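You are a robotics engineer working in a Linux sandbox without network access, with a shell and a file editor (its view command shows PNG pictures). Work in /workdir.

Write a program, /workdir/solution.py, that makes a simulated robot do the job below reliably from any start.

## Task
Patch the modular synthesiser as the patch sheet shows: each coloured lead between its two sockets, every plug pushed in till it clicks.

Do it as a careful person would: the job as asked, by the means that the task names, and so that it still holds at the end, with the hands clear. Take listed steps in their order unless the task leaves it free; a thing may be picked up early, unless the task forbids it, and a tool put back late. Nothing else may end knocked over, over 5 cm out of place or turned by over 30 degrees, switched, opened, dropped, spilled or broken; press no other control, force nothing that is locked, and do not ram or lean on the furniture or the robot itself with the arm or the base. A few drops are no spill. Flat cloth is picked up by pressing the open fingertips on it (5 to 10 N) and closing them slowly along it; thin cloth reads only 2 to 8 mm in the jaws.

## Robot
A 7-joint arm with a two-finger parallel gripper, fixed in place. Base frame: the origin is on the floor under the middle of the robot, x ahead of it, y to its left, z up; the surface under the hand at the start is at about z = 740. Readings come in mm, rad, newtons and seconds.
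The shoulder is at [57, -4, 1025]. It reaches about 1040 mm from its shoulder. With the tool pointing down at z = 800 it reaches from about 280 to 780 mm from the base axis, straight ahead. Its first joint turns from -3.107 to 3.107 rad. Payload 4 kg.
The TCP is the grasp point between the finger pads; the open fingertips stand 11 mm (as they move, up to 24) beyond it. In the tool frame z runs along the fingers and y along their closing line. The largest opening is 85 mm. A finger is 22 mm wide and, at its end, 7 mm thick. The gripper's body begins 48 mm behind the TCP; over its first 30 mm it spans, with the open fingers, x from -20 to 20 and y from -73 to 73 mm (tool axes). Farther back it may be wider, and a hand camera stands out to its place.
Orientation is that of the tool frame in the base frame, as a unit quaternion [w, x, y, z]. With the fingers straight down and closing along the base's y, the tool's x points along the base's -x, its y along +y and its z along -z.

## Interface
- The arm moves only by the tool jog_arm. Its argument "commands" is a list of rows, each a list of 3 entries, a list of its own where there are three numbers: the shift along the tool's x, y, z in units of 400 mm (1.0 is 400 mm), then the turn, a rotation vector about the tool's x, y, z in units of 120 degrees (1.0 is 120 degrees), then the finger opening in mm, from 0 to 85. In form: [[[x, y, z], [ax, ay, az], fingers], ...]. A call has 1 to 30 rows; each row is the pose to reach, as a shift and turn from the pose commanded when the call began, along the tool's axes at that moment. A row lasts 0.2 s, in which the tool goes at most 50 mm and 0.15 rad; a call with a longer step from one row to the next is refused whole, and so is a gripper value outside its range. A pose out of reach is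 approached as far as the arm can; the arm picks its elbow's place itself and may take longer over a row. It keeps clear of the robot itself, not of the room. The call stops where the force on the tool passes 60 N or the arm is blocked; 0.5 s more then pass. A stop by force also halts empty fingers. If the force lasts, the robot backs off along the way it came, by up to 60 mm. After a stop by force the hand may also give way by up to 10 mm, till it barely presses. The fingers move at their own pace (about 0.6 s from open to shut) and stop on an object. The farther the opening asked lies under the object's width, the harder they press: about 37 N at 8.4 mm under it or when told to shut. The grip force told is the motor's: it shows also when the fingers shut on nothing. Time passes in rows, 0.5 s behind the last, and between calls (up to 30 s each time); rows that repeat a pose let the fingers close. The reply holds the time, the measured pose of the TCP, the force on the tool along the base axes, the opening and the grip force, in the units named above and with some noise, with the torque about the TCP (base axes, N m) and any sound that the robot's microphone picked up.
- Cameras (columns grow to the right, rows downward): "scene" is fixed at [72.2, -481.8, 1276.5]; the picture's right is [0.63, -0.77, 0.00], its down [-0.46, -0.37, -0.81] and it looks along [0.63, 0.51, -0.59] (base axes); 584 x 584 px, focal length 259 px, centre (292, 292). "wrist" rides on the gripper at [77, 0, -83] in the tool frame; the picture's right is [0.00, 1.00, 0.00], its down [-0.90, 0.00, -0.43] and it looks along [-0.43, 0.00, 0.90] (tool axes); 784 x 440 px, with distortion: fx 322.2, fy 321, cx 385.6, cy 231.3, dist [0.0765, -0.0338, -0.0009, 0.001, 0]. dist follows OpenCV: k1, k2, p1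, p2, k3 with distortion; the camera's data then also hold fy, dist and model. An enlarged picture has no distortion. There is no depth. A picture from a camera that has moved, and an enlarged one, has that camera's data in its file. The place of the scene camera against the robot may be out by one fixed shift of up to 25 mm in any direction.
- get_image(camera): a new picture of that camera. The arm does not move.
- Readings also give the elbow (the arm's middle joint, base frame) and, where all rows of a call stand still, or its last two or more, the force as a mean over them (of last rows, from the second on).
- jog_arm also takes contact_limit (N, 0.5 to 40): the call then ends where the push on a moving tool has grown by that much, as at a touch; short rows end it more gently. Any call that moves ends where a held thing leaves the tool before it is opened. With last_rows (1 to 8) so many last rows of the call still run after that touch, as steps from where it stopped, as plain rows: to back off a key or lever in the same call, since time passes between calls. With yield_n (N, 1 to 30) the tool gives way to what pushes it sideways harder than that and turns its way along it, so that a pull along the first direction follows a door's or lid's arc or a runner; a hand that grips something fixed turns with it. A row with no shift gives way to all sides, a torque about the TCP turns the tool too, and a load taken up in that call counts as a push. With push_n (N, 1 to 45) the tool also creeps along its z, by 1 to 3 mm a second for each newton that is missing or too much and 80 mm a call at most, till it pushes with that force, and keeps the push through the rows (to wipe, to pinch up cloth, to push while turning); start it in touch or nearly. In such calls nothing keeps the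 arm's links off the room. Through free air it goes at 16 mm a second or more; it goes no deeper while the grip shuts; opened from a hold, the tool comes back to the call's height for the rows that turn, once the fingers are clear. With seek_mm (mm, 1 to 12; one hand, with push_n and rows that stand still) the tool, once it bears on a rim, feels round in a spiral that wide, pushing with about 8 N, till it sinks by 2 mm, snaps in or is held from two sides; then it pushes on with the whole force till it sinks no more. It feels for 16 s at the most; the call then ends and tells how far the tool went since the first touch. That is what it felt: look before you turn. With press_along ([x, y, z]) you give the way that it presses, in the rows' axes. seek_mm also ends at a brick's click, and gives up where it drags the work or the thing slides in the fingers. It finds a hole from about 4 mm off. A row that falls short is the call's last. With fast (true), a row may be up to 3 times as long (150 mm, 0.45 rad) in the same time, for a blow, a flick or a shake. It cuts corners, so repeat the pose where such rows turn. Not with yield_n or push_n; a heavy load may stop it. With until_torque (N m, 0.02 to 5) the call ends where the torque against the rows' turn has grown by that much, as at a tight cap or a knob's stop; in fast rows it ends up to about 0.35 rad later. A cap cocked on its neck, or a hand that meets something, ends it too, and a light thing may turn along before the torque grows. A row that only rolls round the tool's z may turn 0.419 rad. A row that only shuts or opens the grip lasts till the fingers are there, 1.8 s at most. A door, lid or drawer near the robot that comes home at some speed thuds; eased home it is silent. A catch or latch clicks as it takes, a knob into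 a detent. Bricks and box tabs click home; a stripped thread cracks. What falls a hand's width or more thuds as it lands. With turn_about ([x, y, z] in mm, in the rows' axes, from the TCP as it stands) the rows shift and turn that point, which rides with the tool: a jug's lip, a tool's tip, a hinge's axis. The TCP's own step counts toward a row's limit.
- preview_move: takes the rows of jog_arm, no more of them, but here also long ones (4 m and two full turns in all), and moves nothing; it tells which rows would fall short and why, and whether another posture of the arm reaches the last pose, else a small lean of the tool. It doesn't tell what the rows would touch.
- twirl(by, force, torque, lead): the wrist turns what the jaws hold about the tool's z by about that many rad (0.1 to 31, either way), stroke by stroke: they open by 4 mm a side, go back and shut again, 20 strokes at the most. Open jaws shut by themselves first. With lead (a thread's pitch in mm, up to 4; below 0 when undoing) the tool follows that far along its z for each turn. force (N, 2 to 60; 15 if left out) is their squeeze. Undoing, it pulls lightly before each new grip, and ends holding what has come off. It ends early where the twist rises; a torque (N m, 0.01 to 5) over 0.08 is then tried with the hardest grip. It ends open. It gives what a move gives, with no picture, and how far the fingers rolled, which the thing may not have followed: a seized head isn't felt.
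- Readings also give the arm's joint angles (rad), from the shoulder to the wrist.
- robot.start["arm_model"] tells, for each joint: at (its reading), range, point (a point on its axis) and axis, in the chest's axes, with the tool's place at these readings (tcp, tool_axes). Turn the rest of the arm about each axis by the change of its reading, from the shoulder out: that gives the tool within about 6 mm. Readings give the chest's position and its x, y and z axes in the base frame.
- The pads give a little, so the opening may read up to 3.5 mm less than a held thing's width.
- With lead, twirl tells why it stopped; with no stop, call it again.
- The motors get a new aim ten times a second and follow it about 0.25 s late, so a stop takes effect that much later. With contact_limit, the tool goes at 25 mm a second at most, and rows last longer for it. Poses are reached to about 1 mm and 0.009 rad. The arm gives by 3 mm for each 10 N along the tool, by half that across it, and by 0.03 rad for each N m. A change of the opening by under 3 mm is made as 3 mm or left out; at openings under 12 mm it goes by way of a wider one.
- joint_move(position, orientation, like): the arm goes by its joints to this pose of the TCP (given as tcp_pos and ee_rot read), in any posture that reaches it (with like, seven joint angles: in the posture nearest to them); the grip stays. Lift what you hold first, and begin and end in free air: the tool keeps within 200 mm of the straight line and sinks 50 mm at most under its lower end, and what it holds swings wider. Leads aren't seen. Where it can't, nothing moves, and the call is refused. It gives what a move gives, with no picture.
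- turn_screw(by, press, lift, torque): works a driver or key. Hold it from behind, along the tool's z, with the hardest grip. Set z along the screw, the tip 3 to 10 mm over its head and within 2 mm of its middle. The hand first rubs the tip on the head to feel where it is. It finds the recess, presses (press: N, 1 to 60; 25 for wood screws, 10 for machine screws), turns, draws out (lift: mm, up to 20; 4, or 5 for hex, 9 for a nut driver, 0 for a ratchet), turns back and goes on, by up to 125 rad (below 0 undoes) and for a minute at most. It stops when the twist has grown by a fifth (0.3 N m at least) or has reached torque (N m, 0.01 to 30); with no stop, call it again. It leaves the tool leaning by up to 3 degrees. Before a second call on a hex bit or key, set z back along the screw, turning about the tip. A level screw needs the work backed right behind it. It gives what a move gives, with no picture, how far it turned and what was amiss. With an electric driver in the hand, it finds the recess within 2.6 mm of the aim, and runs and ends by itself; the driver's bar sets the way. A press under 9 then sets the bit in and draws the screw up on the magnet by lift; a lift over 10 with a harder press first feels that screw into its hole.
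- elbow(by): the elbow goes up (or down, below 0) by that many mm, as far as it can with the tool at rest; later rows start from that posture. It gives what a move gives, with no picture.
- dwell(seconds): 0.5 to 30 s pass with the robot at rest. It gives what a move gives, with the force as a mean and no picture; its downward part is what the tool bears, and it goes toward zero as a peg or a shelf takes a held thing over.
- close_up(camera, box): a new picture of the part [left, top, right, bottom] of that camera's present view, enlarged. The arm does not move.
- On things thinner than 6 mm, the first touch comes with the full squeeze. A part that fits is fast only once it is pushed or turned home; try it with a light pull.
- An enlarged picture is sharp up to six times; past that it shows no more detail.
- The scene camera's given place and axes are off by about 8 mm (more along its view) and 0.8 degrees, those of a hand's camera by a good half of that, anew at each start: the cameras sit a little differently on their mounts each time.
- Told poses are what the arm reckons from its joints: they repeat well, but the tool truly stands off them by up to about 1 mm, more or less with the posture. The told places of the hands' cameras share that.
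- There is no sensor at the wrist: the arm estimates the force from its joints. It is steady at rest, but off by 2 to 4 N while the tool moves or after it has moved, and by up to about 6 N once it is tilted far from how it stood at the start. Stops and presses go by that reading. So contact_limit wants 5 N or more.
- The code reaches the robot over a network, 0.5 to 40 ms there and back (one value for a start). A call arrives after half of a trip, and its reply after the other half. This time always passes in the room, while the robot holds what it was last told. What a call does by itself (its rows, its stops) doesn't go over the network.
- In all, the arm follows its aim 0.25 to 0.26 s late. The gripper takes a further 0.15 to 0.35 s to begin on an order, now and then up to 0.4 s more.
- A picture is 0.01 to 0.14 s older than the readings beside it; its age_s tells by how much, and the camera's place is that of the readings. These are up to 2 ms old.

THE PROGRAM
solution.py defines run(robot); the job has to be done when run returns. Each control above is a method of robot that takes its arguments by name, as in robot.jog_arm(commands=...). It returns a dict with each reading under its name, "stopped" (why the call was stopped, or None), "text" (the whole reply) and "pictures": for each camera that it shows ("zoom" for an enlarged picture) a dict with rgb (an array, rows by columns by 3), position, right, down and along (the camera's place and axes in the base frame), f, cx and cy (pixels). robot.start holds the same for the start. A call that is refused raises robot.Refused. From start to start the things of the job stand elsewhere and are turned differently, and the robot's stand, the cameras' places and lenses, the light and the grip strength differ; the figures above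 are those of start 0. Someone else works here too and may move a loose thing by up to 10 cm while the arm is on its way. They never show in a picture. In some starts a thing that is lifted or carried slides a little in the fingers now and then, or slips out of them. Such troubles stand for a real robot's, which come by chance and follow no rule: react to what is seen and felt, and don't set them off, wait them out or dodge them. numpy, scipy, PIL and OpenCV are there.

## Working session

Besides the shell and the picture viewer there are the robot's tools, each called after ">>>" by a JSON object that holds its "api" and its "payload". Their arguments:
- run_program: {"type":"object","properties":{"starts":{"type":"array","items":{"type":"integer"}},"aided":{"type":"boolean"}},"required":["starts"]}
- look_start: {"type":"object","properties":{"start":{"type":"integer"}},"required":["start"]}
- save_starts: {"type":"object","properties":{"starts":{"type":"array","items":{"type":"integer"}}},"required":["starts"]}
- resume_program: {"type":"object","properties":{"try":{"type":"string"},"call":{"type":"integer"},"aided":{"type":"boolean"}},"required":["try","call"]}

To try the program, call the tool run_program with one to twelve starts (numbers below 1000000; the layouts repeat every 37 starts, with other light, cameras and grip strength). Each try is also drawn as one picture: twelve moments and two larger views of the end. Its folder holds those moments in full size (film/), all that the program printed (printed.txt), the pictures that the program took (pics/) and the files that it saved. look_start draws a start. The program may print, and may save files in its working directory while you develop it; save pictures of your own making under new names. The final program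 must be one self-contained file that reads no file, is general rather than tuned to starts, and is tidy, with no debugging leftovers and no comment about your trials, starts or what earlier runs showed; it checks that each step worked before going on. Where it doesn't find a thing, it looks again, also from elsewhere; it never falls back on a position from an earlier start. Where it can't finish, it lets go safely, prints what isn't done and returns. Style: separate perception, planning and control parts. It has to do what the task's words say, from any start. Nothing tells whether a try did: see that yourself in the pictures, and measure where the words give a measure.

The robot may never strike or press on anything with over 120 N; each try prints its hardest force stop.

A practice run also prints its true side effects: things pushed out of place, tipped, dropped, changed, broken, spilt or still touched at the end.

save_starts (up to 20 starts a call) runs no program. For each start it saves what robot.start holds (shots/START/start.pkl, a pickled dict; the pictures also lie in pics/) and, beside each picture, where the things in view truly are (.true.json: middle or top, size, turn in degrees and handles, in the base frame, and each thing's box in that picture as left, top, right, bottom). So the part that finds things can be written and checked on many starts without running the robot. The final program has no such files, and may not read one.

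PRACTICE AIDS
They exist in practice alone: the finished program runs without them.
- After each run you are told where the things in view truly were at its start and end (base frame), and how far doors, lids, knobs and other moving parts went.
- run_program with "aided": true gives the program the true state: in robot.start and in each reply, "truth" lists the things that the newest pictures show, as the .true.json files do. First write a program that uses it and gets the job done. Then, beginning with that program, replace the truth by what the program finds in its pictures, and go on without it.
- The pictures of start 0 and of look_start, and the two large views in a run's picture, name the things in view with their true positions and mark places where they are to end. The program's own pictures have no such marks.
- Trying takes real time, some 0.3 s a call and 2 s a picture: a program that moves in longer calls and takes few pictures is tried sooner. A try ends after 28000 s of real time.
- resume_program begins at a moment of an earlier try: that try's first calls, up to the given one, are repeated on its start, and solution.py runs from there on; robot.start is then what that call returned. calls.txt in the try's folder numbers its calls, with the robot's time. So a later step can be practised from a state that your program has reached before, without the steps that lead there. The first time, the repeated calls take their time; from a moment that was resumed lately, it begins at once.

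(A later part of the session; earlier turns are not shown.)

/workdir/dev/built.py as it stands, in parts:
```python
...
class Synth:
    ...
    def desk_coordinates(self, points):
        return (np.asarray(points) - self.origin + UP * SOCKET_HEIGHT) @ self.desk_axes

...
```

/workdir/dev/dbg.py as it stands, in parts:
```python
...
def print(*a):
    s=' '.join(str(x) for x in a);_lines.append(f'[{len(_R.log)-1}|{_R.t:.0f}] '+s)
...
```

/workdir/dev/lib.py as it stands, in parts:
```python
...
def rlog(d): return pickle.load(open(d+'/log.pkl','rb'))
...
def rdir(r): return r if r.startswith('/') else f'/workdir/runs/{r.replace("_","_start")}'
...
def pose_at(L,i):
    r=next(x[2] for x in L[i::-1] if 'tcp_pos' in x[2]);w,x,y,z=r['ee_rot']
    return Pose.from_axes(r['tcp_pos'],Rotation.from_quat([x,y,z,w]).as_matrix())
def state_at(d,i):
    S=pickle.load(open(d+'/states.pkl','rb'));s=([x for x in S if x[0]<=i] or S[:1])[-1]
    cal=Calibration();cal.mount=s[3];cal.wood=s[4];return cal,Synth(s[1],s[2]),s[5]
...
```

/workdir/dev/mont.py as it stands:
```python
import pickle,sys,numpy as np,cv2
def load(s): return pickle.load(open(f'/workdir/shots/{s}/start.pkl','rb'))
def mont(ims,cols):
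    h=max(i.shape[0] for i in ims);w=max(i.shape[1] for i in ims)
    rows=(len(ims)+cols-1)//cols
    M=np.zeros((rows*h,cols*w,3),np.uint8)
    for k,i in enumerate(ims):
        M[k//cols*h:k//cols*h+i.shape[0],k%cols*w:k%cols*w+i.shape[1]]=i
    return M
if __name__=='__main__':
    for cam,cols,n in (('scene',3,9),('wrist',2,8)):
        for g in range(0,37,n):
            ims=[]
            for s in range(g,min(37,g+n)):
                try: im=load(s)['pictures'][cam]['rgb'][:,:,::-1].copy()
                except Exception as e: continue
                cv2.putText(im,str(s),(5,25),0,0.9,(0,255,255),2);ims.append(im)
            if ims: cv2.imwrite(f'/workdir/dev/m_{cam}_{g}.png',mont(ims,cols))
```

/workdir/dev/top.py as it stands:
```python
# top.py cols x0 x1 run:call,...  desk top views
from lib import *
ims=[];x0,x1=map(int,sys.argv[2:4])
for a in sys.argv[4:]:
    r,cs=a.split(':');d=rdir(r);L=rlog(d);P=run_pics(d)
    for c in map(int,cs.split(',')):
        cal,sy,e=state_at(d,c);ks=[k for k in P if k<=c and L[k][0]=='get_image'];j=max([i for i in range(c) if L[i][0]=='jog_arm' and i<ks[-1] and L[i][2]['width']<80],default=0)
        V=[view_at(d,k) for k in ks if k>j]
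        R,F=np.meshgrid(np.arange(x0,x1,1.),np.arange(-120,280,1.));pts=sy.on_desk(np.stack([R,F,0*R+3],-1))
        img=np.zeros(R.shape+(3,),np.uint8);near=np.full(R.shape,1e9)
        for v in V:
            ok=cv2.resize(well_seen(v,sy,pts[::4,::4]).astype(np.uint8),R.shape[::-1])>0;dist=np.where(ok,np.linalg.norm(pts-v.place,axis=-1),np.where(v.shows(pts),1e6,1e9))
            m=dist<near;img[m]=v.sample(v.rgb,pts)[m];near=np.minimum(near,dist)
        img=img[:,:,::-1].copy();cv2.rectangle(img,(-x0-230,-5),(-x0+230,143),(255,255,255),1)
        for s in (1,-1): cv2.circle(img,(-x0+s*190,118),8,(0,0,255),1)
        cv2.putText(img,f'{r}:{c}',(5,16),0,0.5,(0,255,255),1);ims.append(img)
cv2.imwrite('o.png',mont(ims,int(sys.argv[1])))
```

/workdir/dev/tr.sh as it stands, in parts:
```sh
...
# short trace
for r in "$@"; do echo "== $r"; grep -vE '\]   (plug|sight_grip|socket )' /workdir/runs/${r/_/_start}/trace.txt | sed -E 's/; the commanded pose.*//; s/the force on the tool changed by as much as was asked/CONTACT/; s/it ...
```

```bash
cd /workdir/dev; cat > hops.py <<'E'
from lib import *
import re
for r in sys.argv[1:]:
    d=rdir(r);L=rlog(d)
    for l in open(d+'/trace.txt'):
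        m=re.match(r'\[(\d+)\|\d+\] hop (-?1)',l)
        if not m: continue
        c=int(m[1]);cal,sy,e=state_at(d,c)
        k=next(i for i in range(c,len(L)) if L[i][0]=='jog_arm' and L[i][1]['commands'][0][2]==0)
        p0=pose_at(L,k);out=f'{r}:{k} s{m[2]} at{sy.desk_coordinates(p0.place).round()} ti{p0.tilt:.0f} ff{L[k][2]["finger_force"]:.0f} w{L[k][2]["width"]}'
        i=k+1
        while L[i][1]['commands'][0][2]==0:
            x=L[i][2];out+=f'\n     {((pose_at(L,i).place-p0.place)@sy.desk_axes).round(1)} F{(np.array(x["ft_force"])@sy.desk_axes).round(0)} w{x["width"]} {(x["stopped"] or "")[:38]}';i+=1
        print(out)
E
python hops.py 022_77 022_51 022_27 022_13 022_89 022_92 022_19 022_29 022_22 022_23 022_28 022_31 | sed 's/\. / /g; s/stopped in //'
```

```text
022_77:59 s-1 at[-223   28   58.] ti55 ff36 w14.1
     [ 1.9  2  14 ] F[  1   2 -20.] w14.1 
     [-12.6 -37.6  11.5] F[ -1  -2 -17.] w14.1 row 6: the force on the too
     [-13.3 -35.6   2.5] F[-1 10 -2.] w14.1 
     [ 1.2 -4.7 -1.6] F[-1  1 -0.] w0.0 row 8: the held thing left 
022_77:199 s-1 at[-223   28   58.] ti55 ff36 w14.1
     [2.7 3.7 8.8] F[  1   1 -23.] w14.1 
     [-17.4 -59   14.7] F[ -3   4 -19.] w14.1 
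     [-19.1 -59.6   1.6] F[ -3   5 -11.] w14.1 
     [-2.2 -2.3  2.2] F[ -8  -0 -14.] w14.1 
022_77:277 s-1 at[-223   28   58.] ti55 ff36 w14.1
     [ 2.1  1.6 12.3] F[  2   0 -22.] w14.1 
     [-17.5 -59   15.2] F[ -3   3 -19.] w14.1 
     [-19.3 -59.8   2 ] F[ -4   7 -12.] w14.1 
     [-2.5 -3.3  2.2] F[ -7  -2 -14.] w14.1 
022_77:497 s-1 at[-223   -4  103.] ti55 ff36 w14.1
     [1.2 1.5 4.7] F[ -0   1 -22.] w14.1 
     [0.1 0.1 0.3] F[ 0  8 -5.] w14.1 
022_51:49 s1 at[224  24  67.] ti30 ff33 w14.0
     [-1.5 -1  11.4] F[  1   2 -22.] w14.0 
     [  7.2 -29.7  17.5] F[ -1  -0 -21.] w14.0 row 5: the force on the too
     [  9.1 -29.1   5.2] F[ 0  7 -7.] w14.0 
     [ 1.2 -5.9  5 ] F[  3  -4 -12.] w14.0 
022_51:189 s1 at[224  25  67.] ti30 ff32 w14.0
     [-2.5  0.1 17.5] F[ -2   1 -19.] w14.0 
     [-2.5  0.8 17.5] F[ -1   2 -20.] w14.0 row 2: the force on the too
     [0.3 0  1.8] F[  1   4 -15.] w14.0 
     [0.1 0.1 1.7] F[  0   4 -16.] w14.0 
022_51:238 s1 at[223  24  67.] ti30 ff32 w14.0
     [-1.5  2.1  8 ] F[ -4   0 -22.] w14.0 
     [  9.2 -29.4   9.8] F[ -1   2 -22.] w14.0 row 5: the force on the too
     [ 11  -30   -2.3] F[ 2  7 -7.] w14.0 
     [ 2.8 -5.3 -2.6] F[  3  -3 -12.] w14.0 
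022_51:546 s1 at[223  23  67.] ti30 ff33 w14.0
     [-1.6  2.4  7 ] F[ -2   0 -24.] w14.0 
     [ 13  -42.4  15.4] F[ -0   2 -22.] w14.0 row 7: the force on the too
     [ 15.2 -43    1.2] F[  3   3 -18.] w14.0 
     [ 2.4 -1.7  1.4] F[  5   1 -21.] w14.0 
022_27:52 s-1 at[-222   26   63.] ti42 ff31 w14.0
     [1.5 3  5.8] F[  4  -2 -23.] w14.0 
     [1.9 5.3 4.1] F[5 9 0.] w14.0 
022_27:74 s-1 at[-222   24   68.] ti30 ff31 w14.0
     [ 2.6  0.7 16.1] F[  3  -2 -20.] w14.0 
     [-13.3 -45   14.7] F[ -1  -2 -20.] w14.0 row 7: the force on the too
     [-15.1 -45    2.3] F[ -3   4 -14.] w14.0 
     [-2.5 -3.7  2.4] F[ -5  -3 -16.] w14.0 
022_27:193 s-1 at[-222   23   68.] ti30 ff31 w14.0
     [2  3.4 5.3] F[  5  -3 -22.] w14.0 
     [1.4 4.1 0.1] F[4 8 2.] w14.0 
022_27:211 s-1 at[-222   24   68.] ti30 ff31 w14.0
     [1.8 2.8 5.4] F[  3  -3 -23.] w14.0 
     [1.3 3.5 0.3] F[3 9 4.] w14.0 
022_13:53 s-1 at[-223   25   64.] ti42 ff31 w14.0
     [ 2.3  1.1 17.2] F[  2  -2 -19.] w14.0 
     [-17  -60.2  20.3] F[  1   1 -19.] w14.0 
     [-19.7 -59.6   2 ] F[ -4   2 -15.] w14.0 
     [-3.3 -3.9  3.2] F[ -7  -2 -15.] w14.0 
022_89:53 s-1 at[-223   28   58.] ti55 ff44 w14.1
     [ 2.3  2.5 12 ] F[  2  -0 -21.] w14.1 
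     [-17.1 -59.2  16 ] F[ -2  -1 -20.] w14.1 
     [-19.2 -59.6   1.1] F[ -2   3 -14.] w14.1 
     [ -4  -18.6   3.7] F[-0 -0 -2.] w0.0 row 9: the held thing left 
022_92:49 s1 at[225  24  68.] ti30 ff25 w14.1
     [-2.8  1.8 16.7] F[  1   1 -21.] w14.1 
     [ 16.4 -59.9  19.6] F[  0   3 -18.] w14.1 
     [ 18.7 -60.3   3.4] F[  2   4 -14.] w14.1 
     [ 2.9 -3   3.7] F[  4  -0 -16.] w14.1 
022_92:226 s1 at[224  24  68.] ti30 ff25 w14.1
     [-2.3 -0.2 18 ] F[ -4   2 -21.] w14.1 
     [ 16.5 -60.5  18.8] F[  1   4 -20.] w14.1 
     [ 18.9 -61.2   3.7] F[  3   4 -11.] w14.1 
     [ 2.5 -2.4  3.9] F[  2  -2 -16.] w14.1 
022_19:49 s-1 at[-223   27   59.] ti55 ff32 w14.1
     [ 1.9  0.8 15.1] F[  2   3 -23.] w14.1 
     [-17.4 -59.7  18 ] F[  3   4 -22.] w14.1 
     [-19.8 -59.4   1.9] F[  2   6 -17.] w14.1 
     [-11  -35    2.7] F[ 0  3 -2.] w0.0 row 6: the held thing left 
```

```bash
cd /workdir/dev; rm -f o.png; python top.py 3 -540 -20 022_77:20,50,73,160,190,213,239,268,291,488,519,669
```

```text
(no output)
```

View /workdir/dev/o.png

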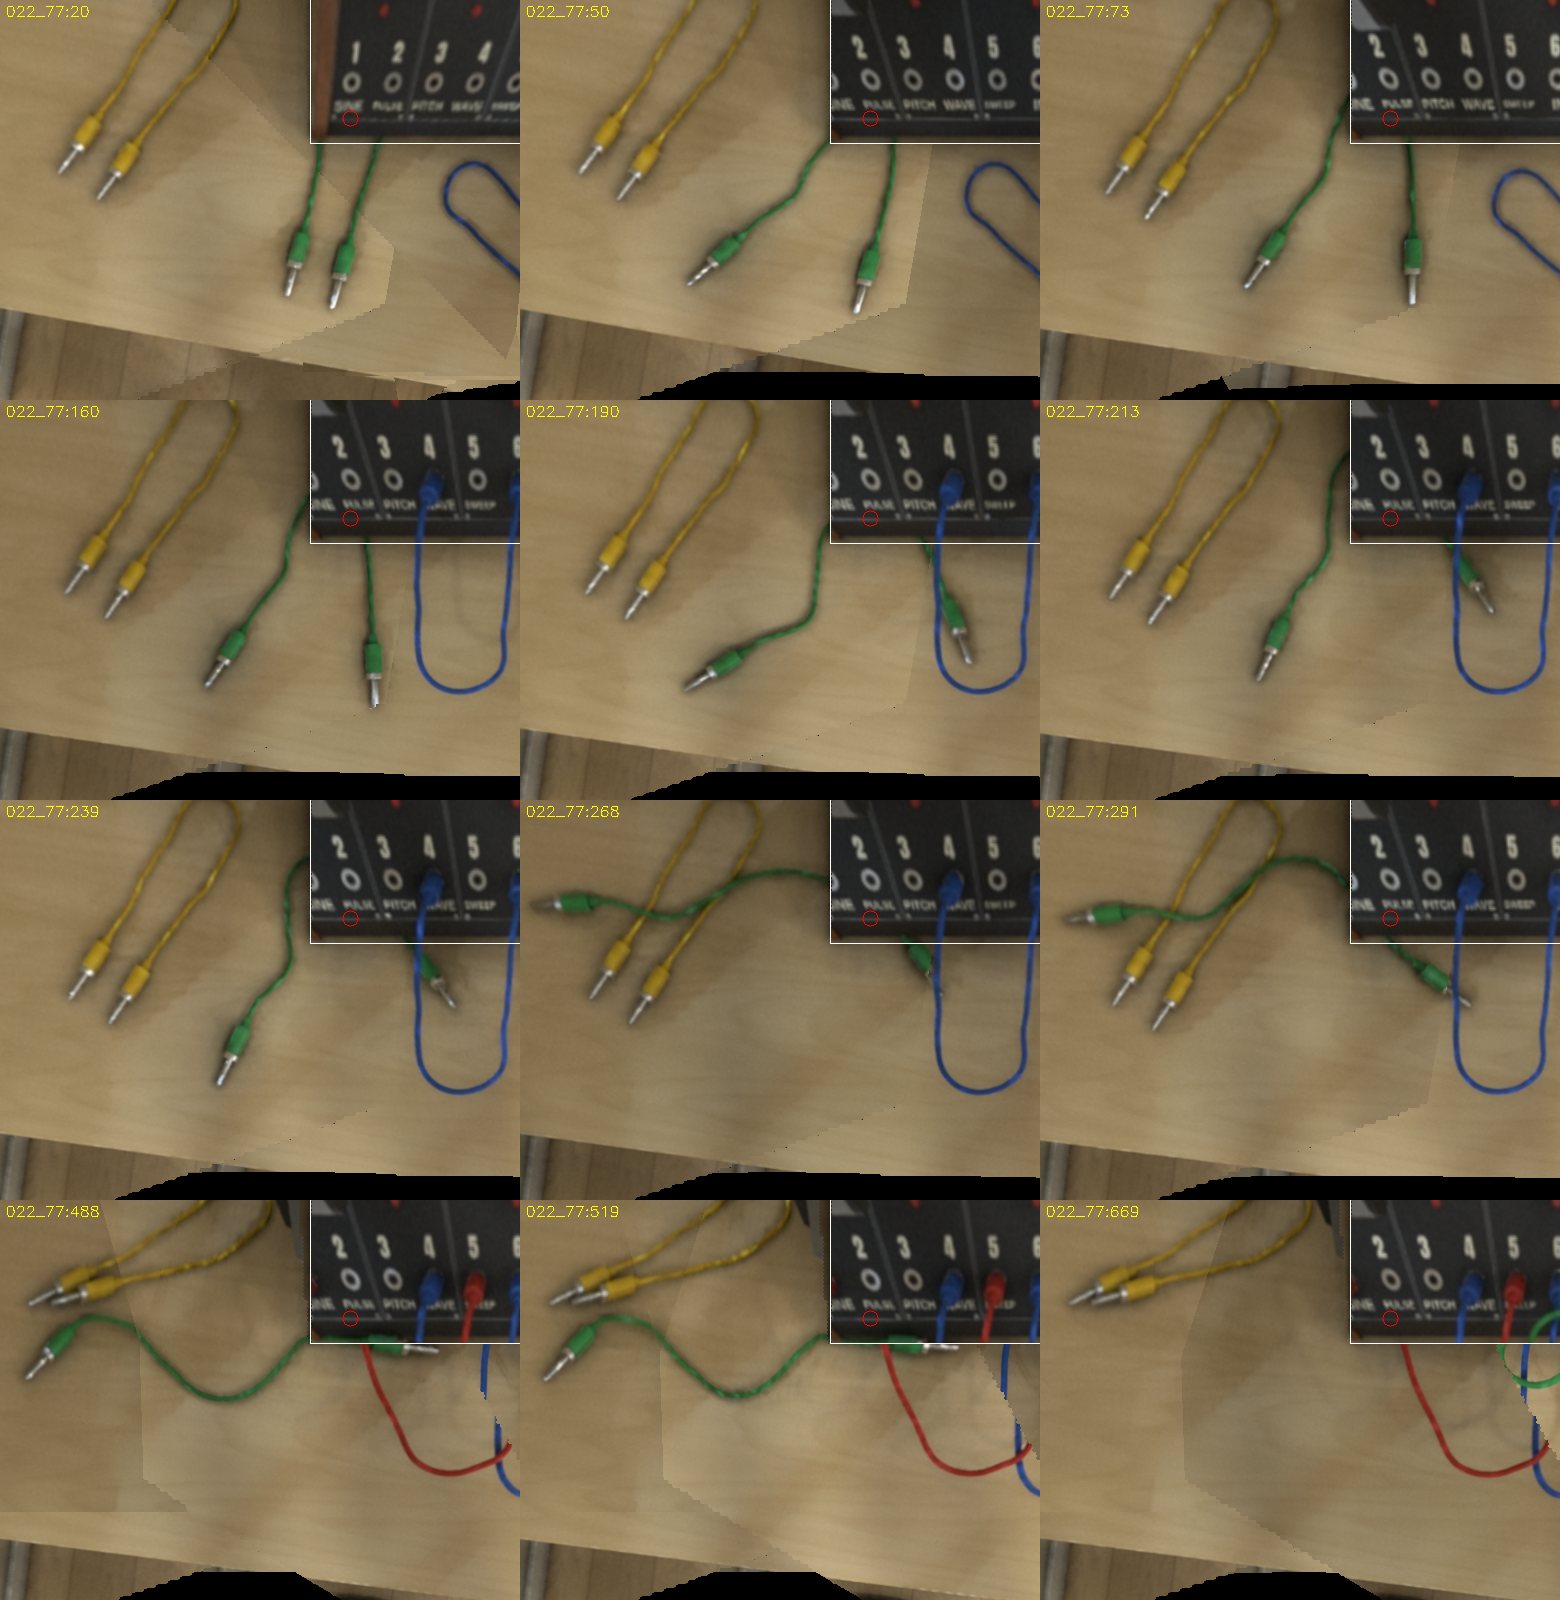

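```bash
cd /workdir/dev; wc -l src/*.py; cat src/80_job.py
```

```text
   233 src/00_head.py
   133 src/10_view.py
   141 src/20_panel.py
    56 src/30_sheet.py
    72 src/34_desk.py
   196 src/35_plugs.py
    89 src/40_scene.py
   254 src/50_kin.py
   235 src/55_paths.py
   319 src/60_choice.py
   140 src/70_arm.py
   631 src/80_job.py
  2499 total


# =============================================================================
# Control: looking
# =============================================================================

# Looks, as (target in desk coordinates, azimuth against the synthesiser's, tilt, distance).
DESK_LOOKS = (((0, 60, 20), 0, 6, 400), ((-370, 50, 0), 20, 0, 400), ((370, 50, 0), -25, 0, 400))
PANEL_LOOKS = (((-60, 0, 57), -45, 22, 340), ((60, 0, 57), 30, 22, 340))
SHEET_LOOKS = (((0, -260, 200), -5, 40, 480), ((0, -260, 200), -20, 35, 420), ((0, -260, 160), 15, 45, 540))
SEARCH_LOOKS = (((-150, 120, 0), -30, 0, 330), ((150, 120, 0), -60, 0, 330),
                ((-480, -20, 0), 0, 15, 430), ((480, -20, 0), -40, 15, 430))

# Looks at a seated plug, as (azimuth against the synthesiser's, tilt, distance).
SOCKET_LOOKS = ((-55, 0, 280), (35, -8, 280))


class GiveUp(Exception):
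    """The job cannot go on."""


class Lookout:
    """Takes the hand camera about, and keeps what it has shown."""

    def __init__(self, arm):
        self.arm = arm
        self.kinematics = arm.kinematics
        self.synth = None
        self.scene = None
        self.views = []
        self.patch = {}

    @property
    def desk_z(self):
        return self.synth.desk_z if self.synth else NOMINAL_DESK_Z

    # ---- going about with empty fingers

    def rise(self):
        """Take the hand up to where the arm may swing; where it falls short, unwind the wrist and try again."""
        for turn, aside in ((0, 0), (25, 0), (25, 80), (-25, 80)):
            pose = self.arm.pose
            if pose.place[2] > self.desk_z + TRAVEL_HEIGHT - 15:
                return
            clear = self.kinematics.within_reach(pose.at_height(max(pose.place[2], self.desk_z + 120)))
            bearing = self.kinematics.bearing(pose.place)
            above = Pose(pose.place + heading(bearing - math.copysign(90, bearing)) * aside,
                         pose.azimuth - turn * np.sign(self.arm.joints[-1]))
            with contextlib.suppress(Shortfall):
                return self.arm.follow([*([] if turn else [clear]), overhead(self.kinematics, above, self.desk_z)])
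        if self.arm.pose.place[2] < self.desk_z + CARRY_HEIGHT:
            raise Setback("the hand could not be raised")

    def travel(self, pose, posture):
        """Go by the joints; to flip the wrist, or where the arm finds no way, by postures high over the desk."""
        self.rise()
        if not needs_flip(self.arm.joints, posture):
            with contextlib.suppress(Setback):
                return self.arm.swing_to(posture, pose)
        for waypoint in self.kinematics.waypoints(self.arm.joints, posture):
            self.arm.swing_to(waypoint)
        self.arm.swing_to(posture, pose)

    def face(self, target, azimuth, tilt, distance):
        """Point the camera at the target; returns whether the arm got there."""
        pose, postures = reachable_viewpoint(self.kinematics, self.desk_z, target, azimuth, tilt, distance)
        for posture in sorted(postures, key=lambda joints: (100 * self.kinematics.strain(joints)
                                                            + np.abs(joints - self.arm.joints).sum())):
            try:
                self.travel(pose, posture)
                self.arm.set_opening(WIDE_OPEN)
                return True
            except Setback as setback:
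                print("A look failed:", setback)
        return False

    def looks(self, table):
        for target, azimuth, tilt, distance in table:
            if self.face(self.synth.on_desk(target), self.synth.azimuth + azimuth, tilt, distance):
                yield self.arm.view()

    # ---- the synthesiser and its sheet

    def search_synth(self, view):
        """Find the synthesiser in that picture, or else look round for it."""
        bearing = self.kinematics.bearing(self.synth.origin if self.synth else self.arm.pose.place)

        def views():
            if view:
                yield view
            for turn, reach in [*grid((0, -30, 30), (560, 430)), *grid((-60, 60), (520,))]:
                target = self.kinematics.shoulder * (1, 1, 0) + heading(bearing + turn) * reach
                if self.face(target + UP * (self.desk_z + SOCKET_HEIGHT), bearing + turn - 10, 5, 430):
                    yield self.arm.view()

        for seen in views():
            synth = find_synth(seen, self.synth)
            if synth:
                self.synth = synth
                return
        raise GiveUp("the synthesiser was not found")

    def calibrate(self):
        """Fit the camera's mount and the panel together, from views that agree on where the panel is."""
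        for _ in range(3):
            views = list(self.looks(PANEL_LOOKS + DESK_LOOKS[::-1]))
            self.arm.calibration.mount = np.zeros(6)
            synth = self.synth
            for reach in (9, 3.5, 3.5):
                synth, _ = fit_synth(views, synth, reach, height_doubt=10, calibrate=True)
            close = views[:len(PANEL_LOOKS)] + views[-1:]
            if all(count_of(LAMPS, match_marks(view, synth, 2.5)[0]) >= 3 for view in close):
                self.synth = synth
                self.arm.calibration.learn_wood(views, synth)
                return
            self.search_synth(views[-1] if views else None)
        raise GiveUp("the panel could not be measured")

    def read_patch(self):
        for target, azimuth, tilt, distance in SHEET_LOOKS:
            target = self.synth.on_desk(target)
            if self.face(target, self.synth.azimuth + azimuth, tilt, distance):
                for zoom in (1.7, 1.2):
                    self.patch = read_sheet(self.arm.close_view(target, zoom), self.synth) or {}
                    if self.patch:
                        return
        raise GiveUp("the patch sheet could not be read")

    # ---- the leads

    def look_at_panel(self):
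        self.views = list(self.looks(DESK_LOOKS[:1]))
        self.search_synth(self.views[0] if self.views else None)

    def socket_gap(self, number, colour):
        """How far that plug stands out from home, by close looks; None where it is not in the socket."""
        target = self.synth.plug_at(number, colour).place
        views = [self.arm.close_view(target, 2.5) for azimuth, tilt, distance in SOCKET_LOOKS
                 if self.face(target, self.synth.azimuth + azimuth, tilt, distance)]
        return seated_gap(views or self.views, self.synth, number, colour)

    def look_at_leads(self, seated, thorough):
        """Look at the desk: at less where a begun lead's other plug is in sight, at more where plugs are not."""
        colours = list(seated.values())
        edge = self.scene.edge if self.scene else None
        if edge and self.views and not thorough:
            self.scene = Scene.seen_in(self.views, self.synth, seated, edge)
            if any(np.linalg.norm(plug.place - self.synth.origin) < 330
                   for colour in colours for plug in self.scene.loose[colour]):
                return
        self.views += self.looks(DESK_LOOKS[1:])
        self.scene = Scene.seen_in(self.views, self.synth, seated, edge)
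        for look in SEARCH_LOOKS:
            if any(colours.count(colour) + len(self.scene.loose[colour]) < 2 for colour in self.patch):
                self.views += self.looks([look])
                self.scene = Scene.seen_in(self.views, self.synth, seated, self.scene.edge)

    # ---- things near the fingers

    def sight_plug(self, plug, earlier_views):
        """The plug as a close look, and those before it, show it; and the picture."""
        view = self.arm.close_view(plug.place, 2.0)
        found, score = plug_on_desk(view, plug.colour, plug.place)
        if score < 0.3:
            raise Setback(f"the {plug.colour} plug is not where it was seen")
        found, agreement = plug_close_up([*earlier_views, view], found, self.desk_z)
        if agreement < 0.4 or abs(wrap(found.azimuth - plug.azimuth)) > 40:
            raise Setback(f"the {plug.colour} plug does not lie as it was seen")
        return found, view

    def sight_grip(self, expected):
        """How the plug sits between the fingers, and the picture that shows it."""
        pose = self.arm.pose
        view = self.arm.close_view(pose.to_base(expected.point(-12)), 2.5)
        grip = held_plug(view, pose, expected)
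        if grip is None or not self.arm.holds_plug:
            raise Setback(f"the {expected.colour} plug is not held properly")
        return grip, view

    def sight_socket(self, number, view):
        """The panel, shifted to where that socket's ring shows, or else the marks round it."""
        offset = socket_offset(view, self.synth, number)
        if offset is not None:
            return replace(self.synth, origin=self.synth.origin + offset)
        synth, marks = fit_synth([self.arm.view()], self.synth, 3.9, height_doubt=0.5)
        if len(marks) < 4:
            raise Setback("the panel is not where it was seen")
        return synth


# =============================================================================
# Control: handling
# =============================================================================

SEEKING_FORCE, PUSH_FORCES, RESTING_FORCE = 30.0, (30.0, 45.0), 5.0
TOUCH_LIMIT, CORD_LIMIT, LIGHT_PULL, FIRM_PULL = 7.0, 14.0, 8.0, 35.0
SAFE_MARGIN = 55.0

# The pull at which each stage of a move is stopped; those without one go smoothly instead.
STAGE_LIMITS = {"shift": 9.0, "draw": 9.0, "lift": CORD_LIMIT, "approach": CORD_LIMIT}


class Hand:
    """Picks plugs up, carries them, and pushes them home."""

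    def __init__(self, arm, lookout):
        self.arm = arm
        self.lookout = lookout
        self.kinematics = arm.kinematics
        self.trail = []
        self.entered = {}
        self.clicked = set()

    @property
    def synth(self):
        return self.lookout.synth

    # ---- taking and leaving

    def pick_up(self, move):
        """Take the move's plug off the desk; returns the grip."""
        arm, desk_z = self.arm, self.synth.desk_z
        self.lookout.travel(overhead(self.kinematics, move.grasp(desk_z), desk_z), move.posture)
        arm.set_opening(GRASP_OPENING + 12)
        views = []
        for i in range(len(CLOSE_LOOKS)):
            arm.follow([close_looks(self.kinematics, move.grasp(desk_z), self.synth)[i]], stride=25.0)
            plug, view = self.lookout.sight_plug(move.plug, views)
            views.append(view)
            move = replace(move, plug=plug)
        arm.set_opening(GRASP_OPENING)
        self.come_down(move.grasp(desk_z), views)
        grip = move.plug.in_tool(arm.pose)
        self.trail = [arm.pose]
        arm.set_opening(0.0)
        if not arm.holds_plug:
            raise Setback(f"the fingers shut to {arm.width:.1f} mm on the {move.plug.colour} plug")
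        return grip

    def come_down(self, grasp, views):
        """Bring the open fingers to a grasp, down where the fewest cords are in the way and then along the plug."""
        def hindrance(pose):
            cords = lead_volume(views, finger_ways(pose, self.synth.desk_z)).any(axis=1).sum()
            return cords + np.linalg.norm(pose.place - grasp.place) / 8

        for pose in sorted(ways_in(self.kinematics, grasp, self.synth), key=hindrance)[:3]:
            self.arm.follow([self.kinematics.within_reach(pose.shifted(UP * 30))], stride=25.0)
            if self.arm.lower_to(pose, TOUCH_LIMIT) < 2.0:
                if pose is not grasp:
                    self.arm.creep([grasp], CORD_LIMIT)
                return
            self.arm.follow([self.arm.pose.shifted(UP * 20)])
        raise Setback("the fingers did not get down beside the plug")

    def let_go(self):
        """Open the fingers a little and draw them off what they held."""
        self.arm.set_opening(GRASP_OPENING)
        self.trail = []
        pose = self.arm.pose
        with contextlib.suppress(Shortfall):
            self.arm.follow([pose.shifted(unit(UP - pose.axes[:, 2]) * 35)], stride=15.0)

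    # ---- carrying

    def carry(self, corners, limit):
        """Take the held plug through the corners, noting the way so that it can be brought back."""
        path = fine_path(self.kinematics, self.arm.pose.turned_near(self.trail[-1].azimuth), corners, 25.0)
        try:
            if limit:
                self.arm.creep(path, limit)
            else:
                self.arm.follow(path, stride=25.0, smoothing=6)
        finally:
            reached = self.arm.pose
            nearest = np.argmin([row_count(reached.turned_near(pose.azimuth), pose, 25.0) for pose in path])
            self.trail += path[:nearest + 1]
        if not self.arm.holds_plug:
            raise Setback("the plug has slipped out of the fingers")

    def bring_back(self):
        """Take the held plug back along its way till it is low over the desk, and set it down well inside the edge."""
        scene, way = self.lookout.scene, []
        for pose in self.trail[-2::-1] or self.trail:
            way.append(pose)
            lowered = pose.at_height(self.trail[0].place[2] + 1.5)
            if pose.place[2] < self.synth.desk_z + 60 and clears_things(lowered, GRASP_OPENING, self.synth):
                break
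        self.arm.follow(way, stride=25.0)
        inner = lowered.shifted(-scene.edge[1] * max(0.0, SAFE_MARGIN - scene.edge_margin(lowered.place)))
        if clears_things(inner, GRASP_OPENING, self.synth) and not self.kinematics.overreach(inner):
            self.arm.nudge_to(inner.at_height(self.arm.pose.place[2]), 15.0, contact_limit=CORD_LIMIT)
            lowered = replace(lowered, place=self.arm.pose.at_height(lowered.place[2]).place)
        self.arm.lower_to(lowered, TOUCH_LIMIT)

    def lay_down(self, planner, number, grip, twin_place):
        """Lay the plug that is held before that socket on the desk; returns whether there was a way."""
        seated = [self.synth.socket(other) for other, colour in self.entered.items() if colour == grip.colour]
        tilt = np.clip(math.degrees(math.atan2(grip.axis[2], -grip.axis[0])), -10, 30)
        corners = planner.laying_path(grip.colour, number, (*seated, twin_place)[0], tilt, self.arm.pose, self.arm.joints)
        if corners:
            self.arm.creep([*corners[:-1], corners[-1].shifted(UP * 30)], CORD_LIMIT)
            self.arm.lower_to(corners[-1], TOUCH_LIMIT)
        return corners is not None

    # ---- sockets

    def push_home(self, number):
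        """With the pin in its socket, push straight on till the plug clicks; returns whether it did."""
        clicks = self.arm.clicks
        for force in PUSH_FORCES:
            self.arm.press(self.synth.inward, force)
            if self.arm.clicks > clicks:
                self.clicked.add(number)
                break
        self.arm.press(self.synth.inward, RESTING_FORCE)
        return self.arm.clicks > clicks

    def draw_out(self, number, limit):
        """Pull the held plug out of its socket with no more than that force; returns whether it came."""
        start = self.arm.pose
        self.arm.nudge_to(start.shifted(-self.synth.inward * STANDOFF), 4.0, contact_limit=limit)
        if (start.place - self.arm.pose.place) @ self.synth.inward < PIN_LENGTH + 10 or not self.arm.holds_plug:
            return False
        del self.entered[number]
        self.clicked.discard(number)
        return True

    def insert(self, number, grip):
        """From before the socket, bring the pin into it and push it home; one that does not click comes out again."""
        arm, inward = self.arm, self.synth.inward
        for _ in range(3):
            for gap in (PIN_LENGTH + 23, PIN_LENGTH + 3):
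                grip, view = self.lookout.sight_grip(grip)
                pose = inserting_pose(self.kinematics, self.lookout.sight_socket(number, view), grip, number, gap)
                if pose is None:
                    raise Setback("the plug has turned too far in the fingers")
                arm.creep([pose], CORD_LIMIT)
            clicks = arm.clicks
            arm.press(inward, SEEKING_FORCE, seek_mm=4)
            travelled = (arm.pose.place - pose.place) @ inward
            if arm.clicks > clicks or travelled > 12:
                self.entered[number] = grip.colour
                if arm.clicks > clicks:
                    return self.clicked.add(number)
                arm.nudge_to(pose.shifted(inward * (travelled - 1)), 10.0)
                if self.push_home(number) or not self.draw_out(number, LIGHT_PULL):
                    return None
            else:
                arm.follow([pose.shifted(-inward * (STANDOFF - PIN_LENGTH))], stride=10.0)
        raise Setback(f"the plug did not go home in socket {number}")

    def take_seated(self, number, gap):
        """Take hold of the plug that stands so far out of that socket; returns the grip."""
        colour = self.entered[number]
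        level = lying_plug(colour, np.zeros(3), 0, 0)
        for tilt in (22.0, 27.0, 18.0, 14.0, *STRETCHING_TILTS):
            grip = level.in_tool(grasp_pose(level, tilt, False, 0).shifted(np.array([-3.0, 0, -3.0])))
            pose = holding(grip, self.synth.plug_at(number, colour, max(gap, 0.0)))
            way = approach_from_above(self.kinematics, self.synth.desk_z, [
                pose.shifted(UP * 45), pose, *(pose.shifted(self.synth.inward * far) for far in (gap + 6, -STANDOFF))])
            if way:
                self.lookout.travel(*way)
                self.arm.set_opening(GRASP_OPENING)
                self.arm.follow([pose.shifted(UP * 45)], stride=25.0)
                self.arm.lower_to(pose, TOUCH_LIMIT)
                self.arm.set_opening(0.0)
                if not self.arm.holds_plug:
                    raise Setback(f"the fingers did not get hold of the plug in socket {number}")
                return grip
        raise Setback(f"the plug in socket {number} is out of reach")

    # ---- whole steps

    def make(self, move, planner):
        """Make a move; where it fails, put the plug down before the Setback goes on."""
        grip, stage = self.pick_up(move), None
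        try:
            self.carry([self.kinematics.within_reach(self.trail[0].shifted(UP * 25))], CORD_LIMIT)
            grip, _ = self.lookout.sight_grip(grip)
            if move.socket and not inserting_pose(self.kinematics, self.synth, grip, move.socket, STANDOFF):
                raise Setback("the plug sits too far turned in the fingers")
            start = self.arm.pose.turned_near(self.trail[-1].azimuth)
            for stage, corners in move.stages(self.synth, self.kinematics, start, grip).items():
                if stage == "lower":
                    self.arm.lower_to(corners[-1].shifted(UP), TOUCH_LIMIT)
                else:
                    self.carry(corners, STAGE_LIMITS.get(stage))
            if move.socket:
                self.insert(move.socket, grip)
        except Setback:
            if self.arm.holds_something and move.socket not in self.entered:
                if stage not in ("cross", "lay", "approach") or not self.lay_down(planner, move.socket, grip, move.park):
                    self.bring_back()
            raise
        self.let_go()

    def press_again(self, number, gap):
        """Push on a plug that is in its socket but not home."""
        self.take_seated(number, gap)
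        self.push_home(number)
        self.let_go()

    def unplug(self, number, gap, planner):
        """Take a plug out of its socket again, and lay it on the desk."""
        grip = self.take_seated(number, gap)
        if not self.draw_out(number, FIRM_PULL):
            raise Setback(f"the plug did not come out of socket {number}")
        if not self.lay_down(planner, number, grip, None):
            self.insert(number, grip)
        self.let_go()

    # ---- the case

    def take_case(self, side, goal):
        """Take hold of the sloping edge of that cheek: low down or, where a plug is in the way, higher up."""
        arm, inward = self.arm, self.synth.inward
        crowded = (SOCKET_COUNT if side > 0 else 1) in self.entered
        approach = cheek_approach(self.kinematics, self.synth, side, 40.0 if crowded else -15.0, goal)
        if approach is None:
            raise Setback("the end of the case is out of reach")
        grasp, way = approach
        self.lookout.travel(*way)
        arm.set_opening(GRASP_OPENING)
        arm.follow([grasp.shifted(-inward * 30), grasp.shifted(-inward * 10)], stride=25.0)
        arm.nudge_to(grasp.shifted(inward * 8), 2.0, contact_limit=6)
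        arm.set_opening(0.0)
        if abs(arm.width - CHEEK_WIDTH) > 3:
            raise Setback("the fingers did not get hold of the case")

    def hop(self, side):
        """Lift that end of the case, set it down farther back, and slide it forward again.

        Its front foot steps over a cord that lay round it, and then pushes that cord before it.
        """
        arm, back = self.arm, self.synth.swung(side, HOP_LENGTH)
        self.take_case(side, back)
        start = arm.pose
        arm.nudge_to(start.shifted(UP * HOP_HEIGHT), 5.0)
        lifted = arm.holds_something and arm.pose.place[2] > start.place[2] + 6
        if lifted:
            arm.nudge_to(self.synth.carried(arm.pose, back), 10.0, contact_limit=CORD_LIMIT)
        arm.nudge_to(arm.pose.shifted(-UP * HOP_HEIGHT), 5.0)
        if not lifted or not arm.holds_something:
            raise Setback("the end of the case did not stay lifted")
        arm.nudge_to(start.at_height(arm.pose.place[2]), 6.0)
        self.let_go()

    def slide_case(self, side, stand):
        """Slide that end of the case back to where it stood."""
        self.take_case(side, stand)
        self.arm.nudge_to(self.synth.carried(self.arm.pose, stand), 6.0)
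        self.let_go()

    def get_clear(self):
        try:
            if self.arm.opening == 0:
                self.let_go()
            self.lookout.rise()
        except Setback as setback:
            print("The hand could not be drawn back:", setback)


# =============================================================================
# Control: the job
# =============================================================================

MOST_ROUNDS, MOST_IDLE_ROUNDS = 60, 16
MOST_TIGHTENINGS, MOST_HOPS, MOST_SECOND_TRIES = 2, 4, 4

# How far a plug may seem to stand out: one that has clicked, in a far look, and one that has not, in close ones.
CLICKED_GAP, SILENT_GAP = 6.0, 2.0


class Job:
    """Looks, lets the planner choose a move, makes it, and looks again, till every plug is home."""

    def __init__(self, robot):
        self.arm = Arm(robot)
        self.lookout = Lookout(self.arm)
        self.hand = Hand(self.arm, self.lookout)
        self.start_view = View(robot.start["pictures"]["wrist"], self.arm.calibration)
        self.history = History()
        self.gaps = {}
        self.pressed = set()
        self.snagged = set()
        self.tightenings = collections.Counter()
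        self.second_tries = collections.Counter()
        self.hops = collections.Counter()
        self.last_hop = None

    def is_home(self, number):
        gap = self.gaps.get(number, math.inf)
        return gap < CLICKED_GAP if number in self.hand.clicked else gap < SILENT_GAP and number in self.pressed

    def unfinished(self):
        """The sockets that do not yet have their plug home, with the colour that belongs there."""
        return {number: colour for colour, sockets in self.lookout.patch.items() for number in sockets
                if not self.is_home(number)}

    def check_sockets(self):
        """Measure how far each plug that was put in stands out; where there is doubt, look closely."""
        self.lookout.look_at_panel()
        self.gaps = {}
        for number, colour in list(self.hand.entered.items()):
            gap = seated_gap(self.lookout.views, self.lookout.synth, number, colour)
            if gap is None or gap > CLICKED_GAP or number not in self.hand.clicked:
                gap = self.lookout.socket_gap(number, colour)
            if gap is None:
                del self.hand.entered[number]
                self.hand.clicked.discard(number)
            else:
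                self.gaps[number] = gap
        self.pressed &= set(self.gaps)

    def unhook(self, planner, colour, side):
        """The next step in freeing a cord that may lie round a foot of the case: draw it tight, then hop over it."""
        if self.tightenings[colour] < MOST_TIGHTENINGS and planner.scene.slack(colour, side) > 35:
            self.tightenings[colour] += 1
            move = planner.tightening_move(colour, side)
            if move:
                try:
                    return self.hand.make(move, planner)
                except Contact:
                    self.tightenings[colour] = MOST_TIGHTENINGS
                    return self.hand.get_clear()
        self.tightenings[colour] = 0
        self.hops[colour] += 1
        self.last_hop = side, planner.synth
        self.snagged.add(colour)
        self.hand.hop(side)
        self.snagged.discard(colour)

    def left_askew(self):
        """The end of the case that the last hop has left out of place, and the stand it had; or None."""
        (side, stand), self.last_hop = self.last_hop or (0, self.lookout.synth), None
        shift = np.linalg.norm(self.lookout.synth.front_foot(side) - stand.front_foot(side))
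        return (side, stand) if shift > 18 else None

    def redo(self, number, planner):
        """Take the plug out of that socket, so that it can be put in afresh."""
        self.pressed.discard(number)
        self.second_tries[number] = 0
        self.hand.unplug(number, self.gaps[number], planner)

    def attempt(self, move, planner):
        self.history.note(move, planner.synth)
        try:
            self.hand.make(move, planner)
        except Setback as setback:
            self.history.failures.append(move.plug)
            if isinstance(setback, Contact):
                self.snagged.add(move.plug.colour)
            raise

    def finish_lead(self, number, planner, thorough):
        """Go on with the lead whose first plug is in that socket; where its other plug cannot be had, start afresh."""
        colour = self.hand.entered[number]
        move = planner.best_move(colour) if self.second_tries[number] < MOST_SECOND_TRIES else None
        if move:
            self.second_tries[number] += 1
            self.attempt(move, planner)
        elif thorough:
            self.redo(number, planner)
        else:
            raise Setback(f"the other {colour} plug cannot be taken")

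    def begin_lead(self, planner):
        """Begin the next lead, once no cord lies round a foot of the case."""
        for colour in sorted(planner.waiting):
            snagged = colour in self.snagged
            if self.hops[colour] < (MOST_HOPS if snagged else 1):
                side = planner.scene.ringed_foot(colour, 25.0 if snagged else 6.0)
                if side:
                    return self.unhook(planner, colour, side)
        move = planner.next_move()
        if move is None:
            raise Setback("no loose plug can be taken")
        return self.attempt(move, planner)

    def one_step(self, thorough):
        """Do the next step towards the patch."""
        askew = self.left_askew()
        if askew:
            return self.hand.slide_case(*askew)
        entered = self.hand.entered
        unsure = [number for number in entered if not self.is_home(number)]
        if unsure and unsure[0] not in self.pressed:
            self.pressed.add(unsure[0])
            return self.hand.press_again(unsure[0], self.gaps[unsure[0]])
        self.lookout.look_at_leads(dict(entered), thorough)
        planner = Planner(self.lookout.scene, self.lookout.patch, self.arm.kinematics, self.history)
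        begun = [number for number, colour in entered.items() if planner.free_sockets(colour)]
        if unsure:
            return self.redo(unsure[0], planner)
        if begun:
            return self.finish_lead(begun[0], planner, thorough)
        return self.begin_lead(planner)

    def work(self):
        self.lookout.search_synth(self.start_view)
        self.lookout.calibrate()
        self.lookout.read_patch()
        fewest, idle_rounds, thorough = math.inf, 0, True
        for _ in range(MOST_ROUNDS):
            self.check_sockets()
            left = len(self.unfinished())
            if not left:
                return
            idle_rounds = 0 if left < fewest else idle_rounds + 1
            fewest = min(fewest, left)
            if idle_rounds > MOST_IDLE_ROUNDS:
                break
            try:
                self.one_step(thorough)
                thorough = False
            except Setback as setback:
                print("Setback:", setback)
                self.hand.get_clear()
                thorough = True
        raise GiveUp("too many steps failed")


def run(robot):
    job = Job(robot)
    try:
        job.work()
        print("Patched:", ", ".join(f"{colour} {a} to {b}" for colour, (a, b) in job.lookout.patch.items()))
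    except (GiveUp, Setback) as reason:
        job.hand.get_clear()
        left = ", ".join(f"{colour} in socket {number}" for number, colour in job.unfinished().items())
        print(f"Stopped, as {reason}. Not done: {left or 'the whole patch'}.")
```

```bash
cd /workdir/dev; cat src/70_arm.py
```

```text
# =============================================================================
# Control: the arm
# =============================================================================

MOST_ROWS = 30
WIDE_OPEN = 85.0


class Setback(Exception):
    """A step did not work, and the job is taken up again from a new look."""


class Contact(Setback):
    """A move was stopped on its way."""


class Shortfall(Setback):
    """The arm did not reach a pose."""


class Arm:
    """The robot's controls, in terms of poses."""

    def __init__(self, robot):
        self.robot = robot
        self.reading = robot.start
        self.opening = min(robot.start["width"], WIDE_OPEN)
        self.clicks = 0
        self.calibration = Calibration()
        self.kinematics = Kinematics(robot.start)

    @property
    def pose(self):
        w, x, y, z = self.reading["ee_rot"]
        return Pose.from_axes(self.reading["tcp_pos"], Rotation.from_quat([x, y, z, w]).as_matrix())

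    @property
    def joints(self):
        return np.array(self.reading["joint angles"])

    @property
    def width(self):
        return self.reading["width"]

    @property
    def holds_something(self):
        return self.opening == 0 and self.width > 2

    @property
    def holds_plug(self):
        return self.opening == 0 and PLUG_WIDTH - 3.0 < self.width < PLUG_WIDTH + 2.5

    def call(self, control, **arguments):
        try:
            reply = getattr(self.robot, control)(**arguments)
        except self.robot.Refused as refusal:
            raise Setback(f"{control} was refused: {refusal}") from refusal
        self.clicks += any(line.startswith("heard") and ("snap" in line or "click" in line)
                           for line in reply["text"].splitlines())
        return reply

    def jog(self, poses, **options):
        """One call through the poses; returns why it stopped, or None."""
        here = self.pose
        rows = [[(here.to_tool(pose.place) / 400).tolist(),
                 (turn_vector(here.axes.T @ pose.axes) / math.radians(120)).tolist(), self.opening]
                for pose in poses]
        self.reading = self.call("jog_arm", commands=rows, **options)
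        return self.reading["stopped"]

    def follow(self, corners, stride=35.0, smoothing=2, **options):
        """Go through the corners, and raise a Setback where the last is not reached."""
        start = self.pose.turned_near(corners[0].azimuth)
        poses = resampled([start, *fine_path(self.kinematics, start, corners, stride)], stride)
        for part in np.array_split(np.arange(len(poses)), math.ceil(len(poses) / (MOST_ROWS - smoothing))):
            rows = smoothed(self.pose.turned_near(poses[part[0]].azimuth), [poses[i] for i in part], smoothing)
            self._arrive(rows, **options)

    def _arrive(self, rows, **options):
        """Run the rows, and make up for a small miss, such as a load that has gone leaves behind."""
        for _ in range(3):
            stopped = self.jog(rows + rows[-1:], **options)
            if stopped:
                raise Contact(stopped.split(";")[0])
            here = self.pose.turned_near(rows[-1].azimuth)
            miss = row_count(here, rows[-1], 16)
            if miss < 0.3:
                return
            if miss > 2 or np.linalg.norm(self.reading["ft_force"]) > 14:
                break
            rows = resampled([here, rows[-1]], 16)
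        raise Shortfall("the arm fell short of a pose")

    def creep(self, corners, limit):
        """Go slowly through the corners, stopping at a push of that size."""
        self.follow(corners, stride=25.0, smoothing=1, contact_limit=limit)

    def nudge_to(self, pose, stride, **options):
        """Go straight to a pose nearby; returns why the call stopped, or None."""
        return self.jog(resampled([self.pose.turned_near(pose.azimuth), pose], stride) + [pose], **options)

    def lower_to(self, pose, limit):
        """Go slowly down to the pose, or till something is touched; returns how far over it the tool ends."""
        near = [pose.shifted(UP * 8)] if self.pose.place[2] > pose.place[2] + 12 else []
        rows = resampled([self.pose.turned_near(pose.azimuth), *near], 25.0) if near else []
        rows += resampled([(rows or [self.pose.turned_near(pose.azimuth)])[-1], pose], 2.5)
        self.jog(rows + rows[-1:], contact_limit=limit)
        return self.pose.place[2] - pose.place[2]

    def swing_to(self, joints, pose=None):
        """Go by the joints to that posture, or to the pose in the posture nearest to it."""
        place, axes = (pose.place, pose.axes) if pose else self.kinematics.forward(joints)[:2]
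        x, y, z, w = Rotation.from_matrix(axes).as_quat()
        self.reading = self.call("joint_move", position=place.tolist(), orientation=[w, x, y, z], like=joints.tolist())
        if self.reading["stopped"]:
            raise Contact(self.reading["stopped"])

    def set_opening(self, opening):
        if opening != self.opening:
            self.opening = opening
            self.jog([self.pose] * 2)

    def press(self, way, force, **options):
        """Push the tool that way with that force."""
        self.jog([self.pose] * 10, push_n=force, press_along=(way @ self.pose.axes).tolist(), **options)

    def view(self):
        return View(self.call("get_image", camera="wrist")["pictures"]["wrist"], self.calibration)

    def close_view(self, point, zoom):
        """An enlarged picture about that point."""
        start = View(self.robot.start["pictures"]["wrist"], self.calibration)
        at_start = Pose.from_axes(self.kinematics.tool_place, self.kinematics.tool_axes)
        pixel = start.project(at_start.to_base(self.pose.to_tool(point)))
        half = start.size / (2 * zoom)
        middle = np.clip(pixel, half, start.size - half)
        box = [int(round(value)) for value in (*(middle - half), *(middle + half))]
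        return View(self.call("close_up", camera="wrist", box=box)["pictures"]["zoom"], self.calibration)
```

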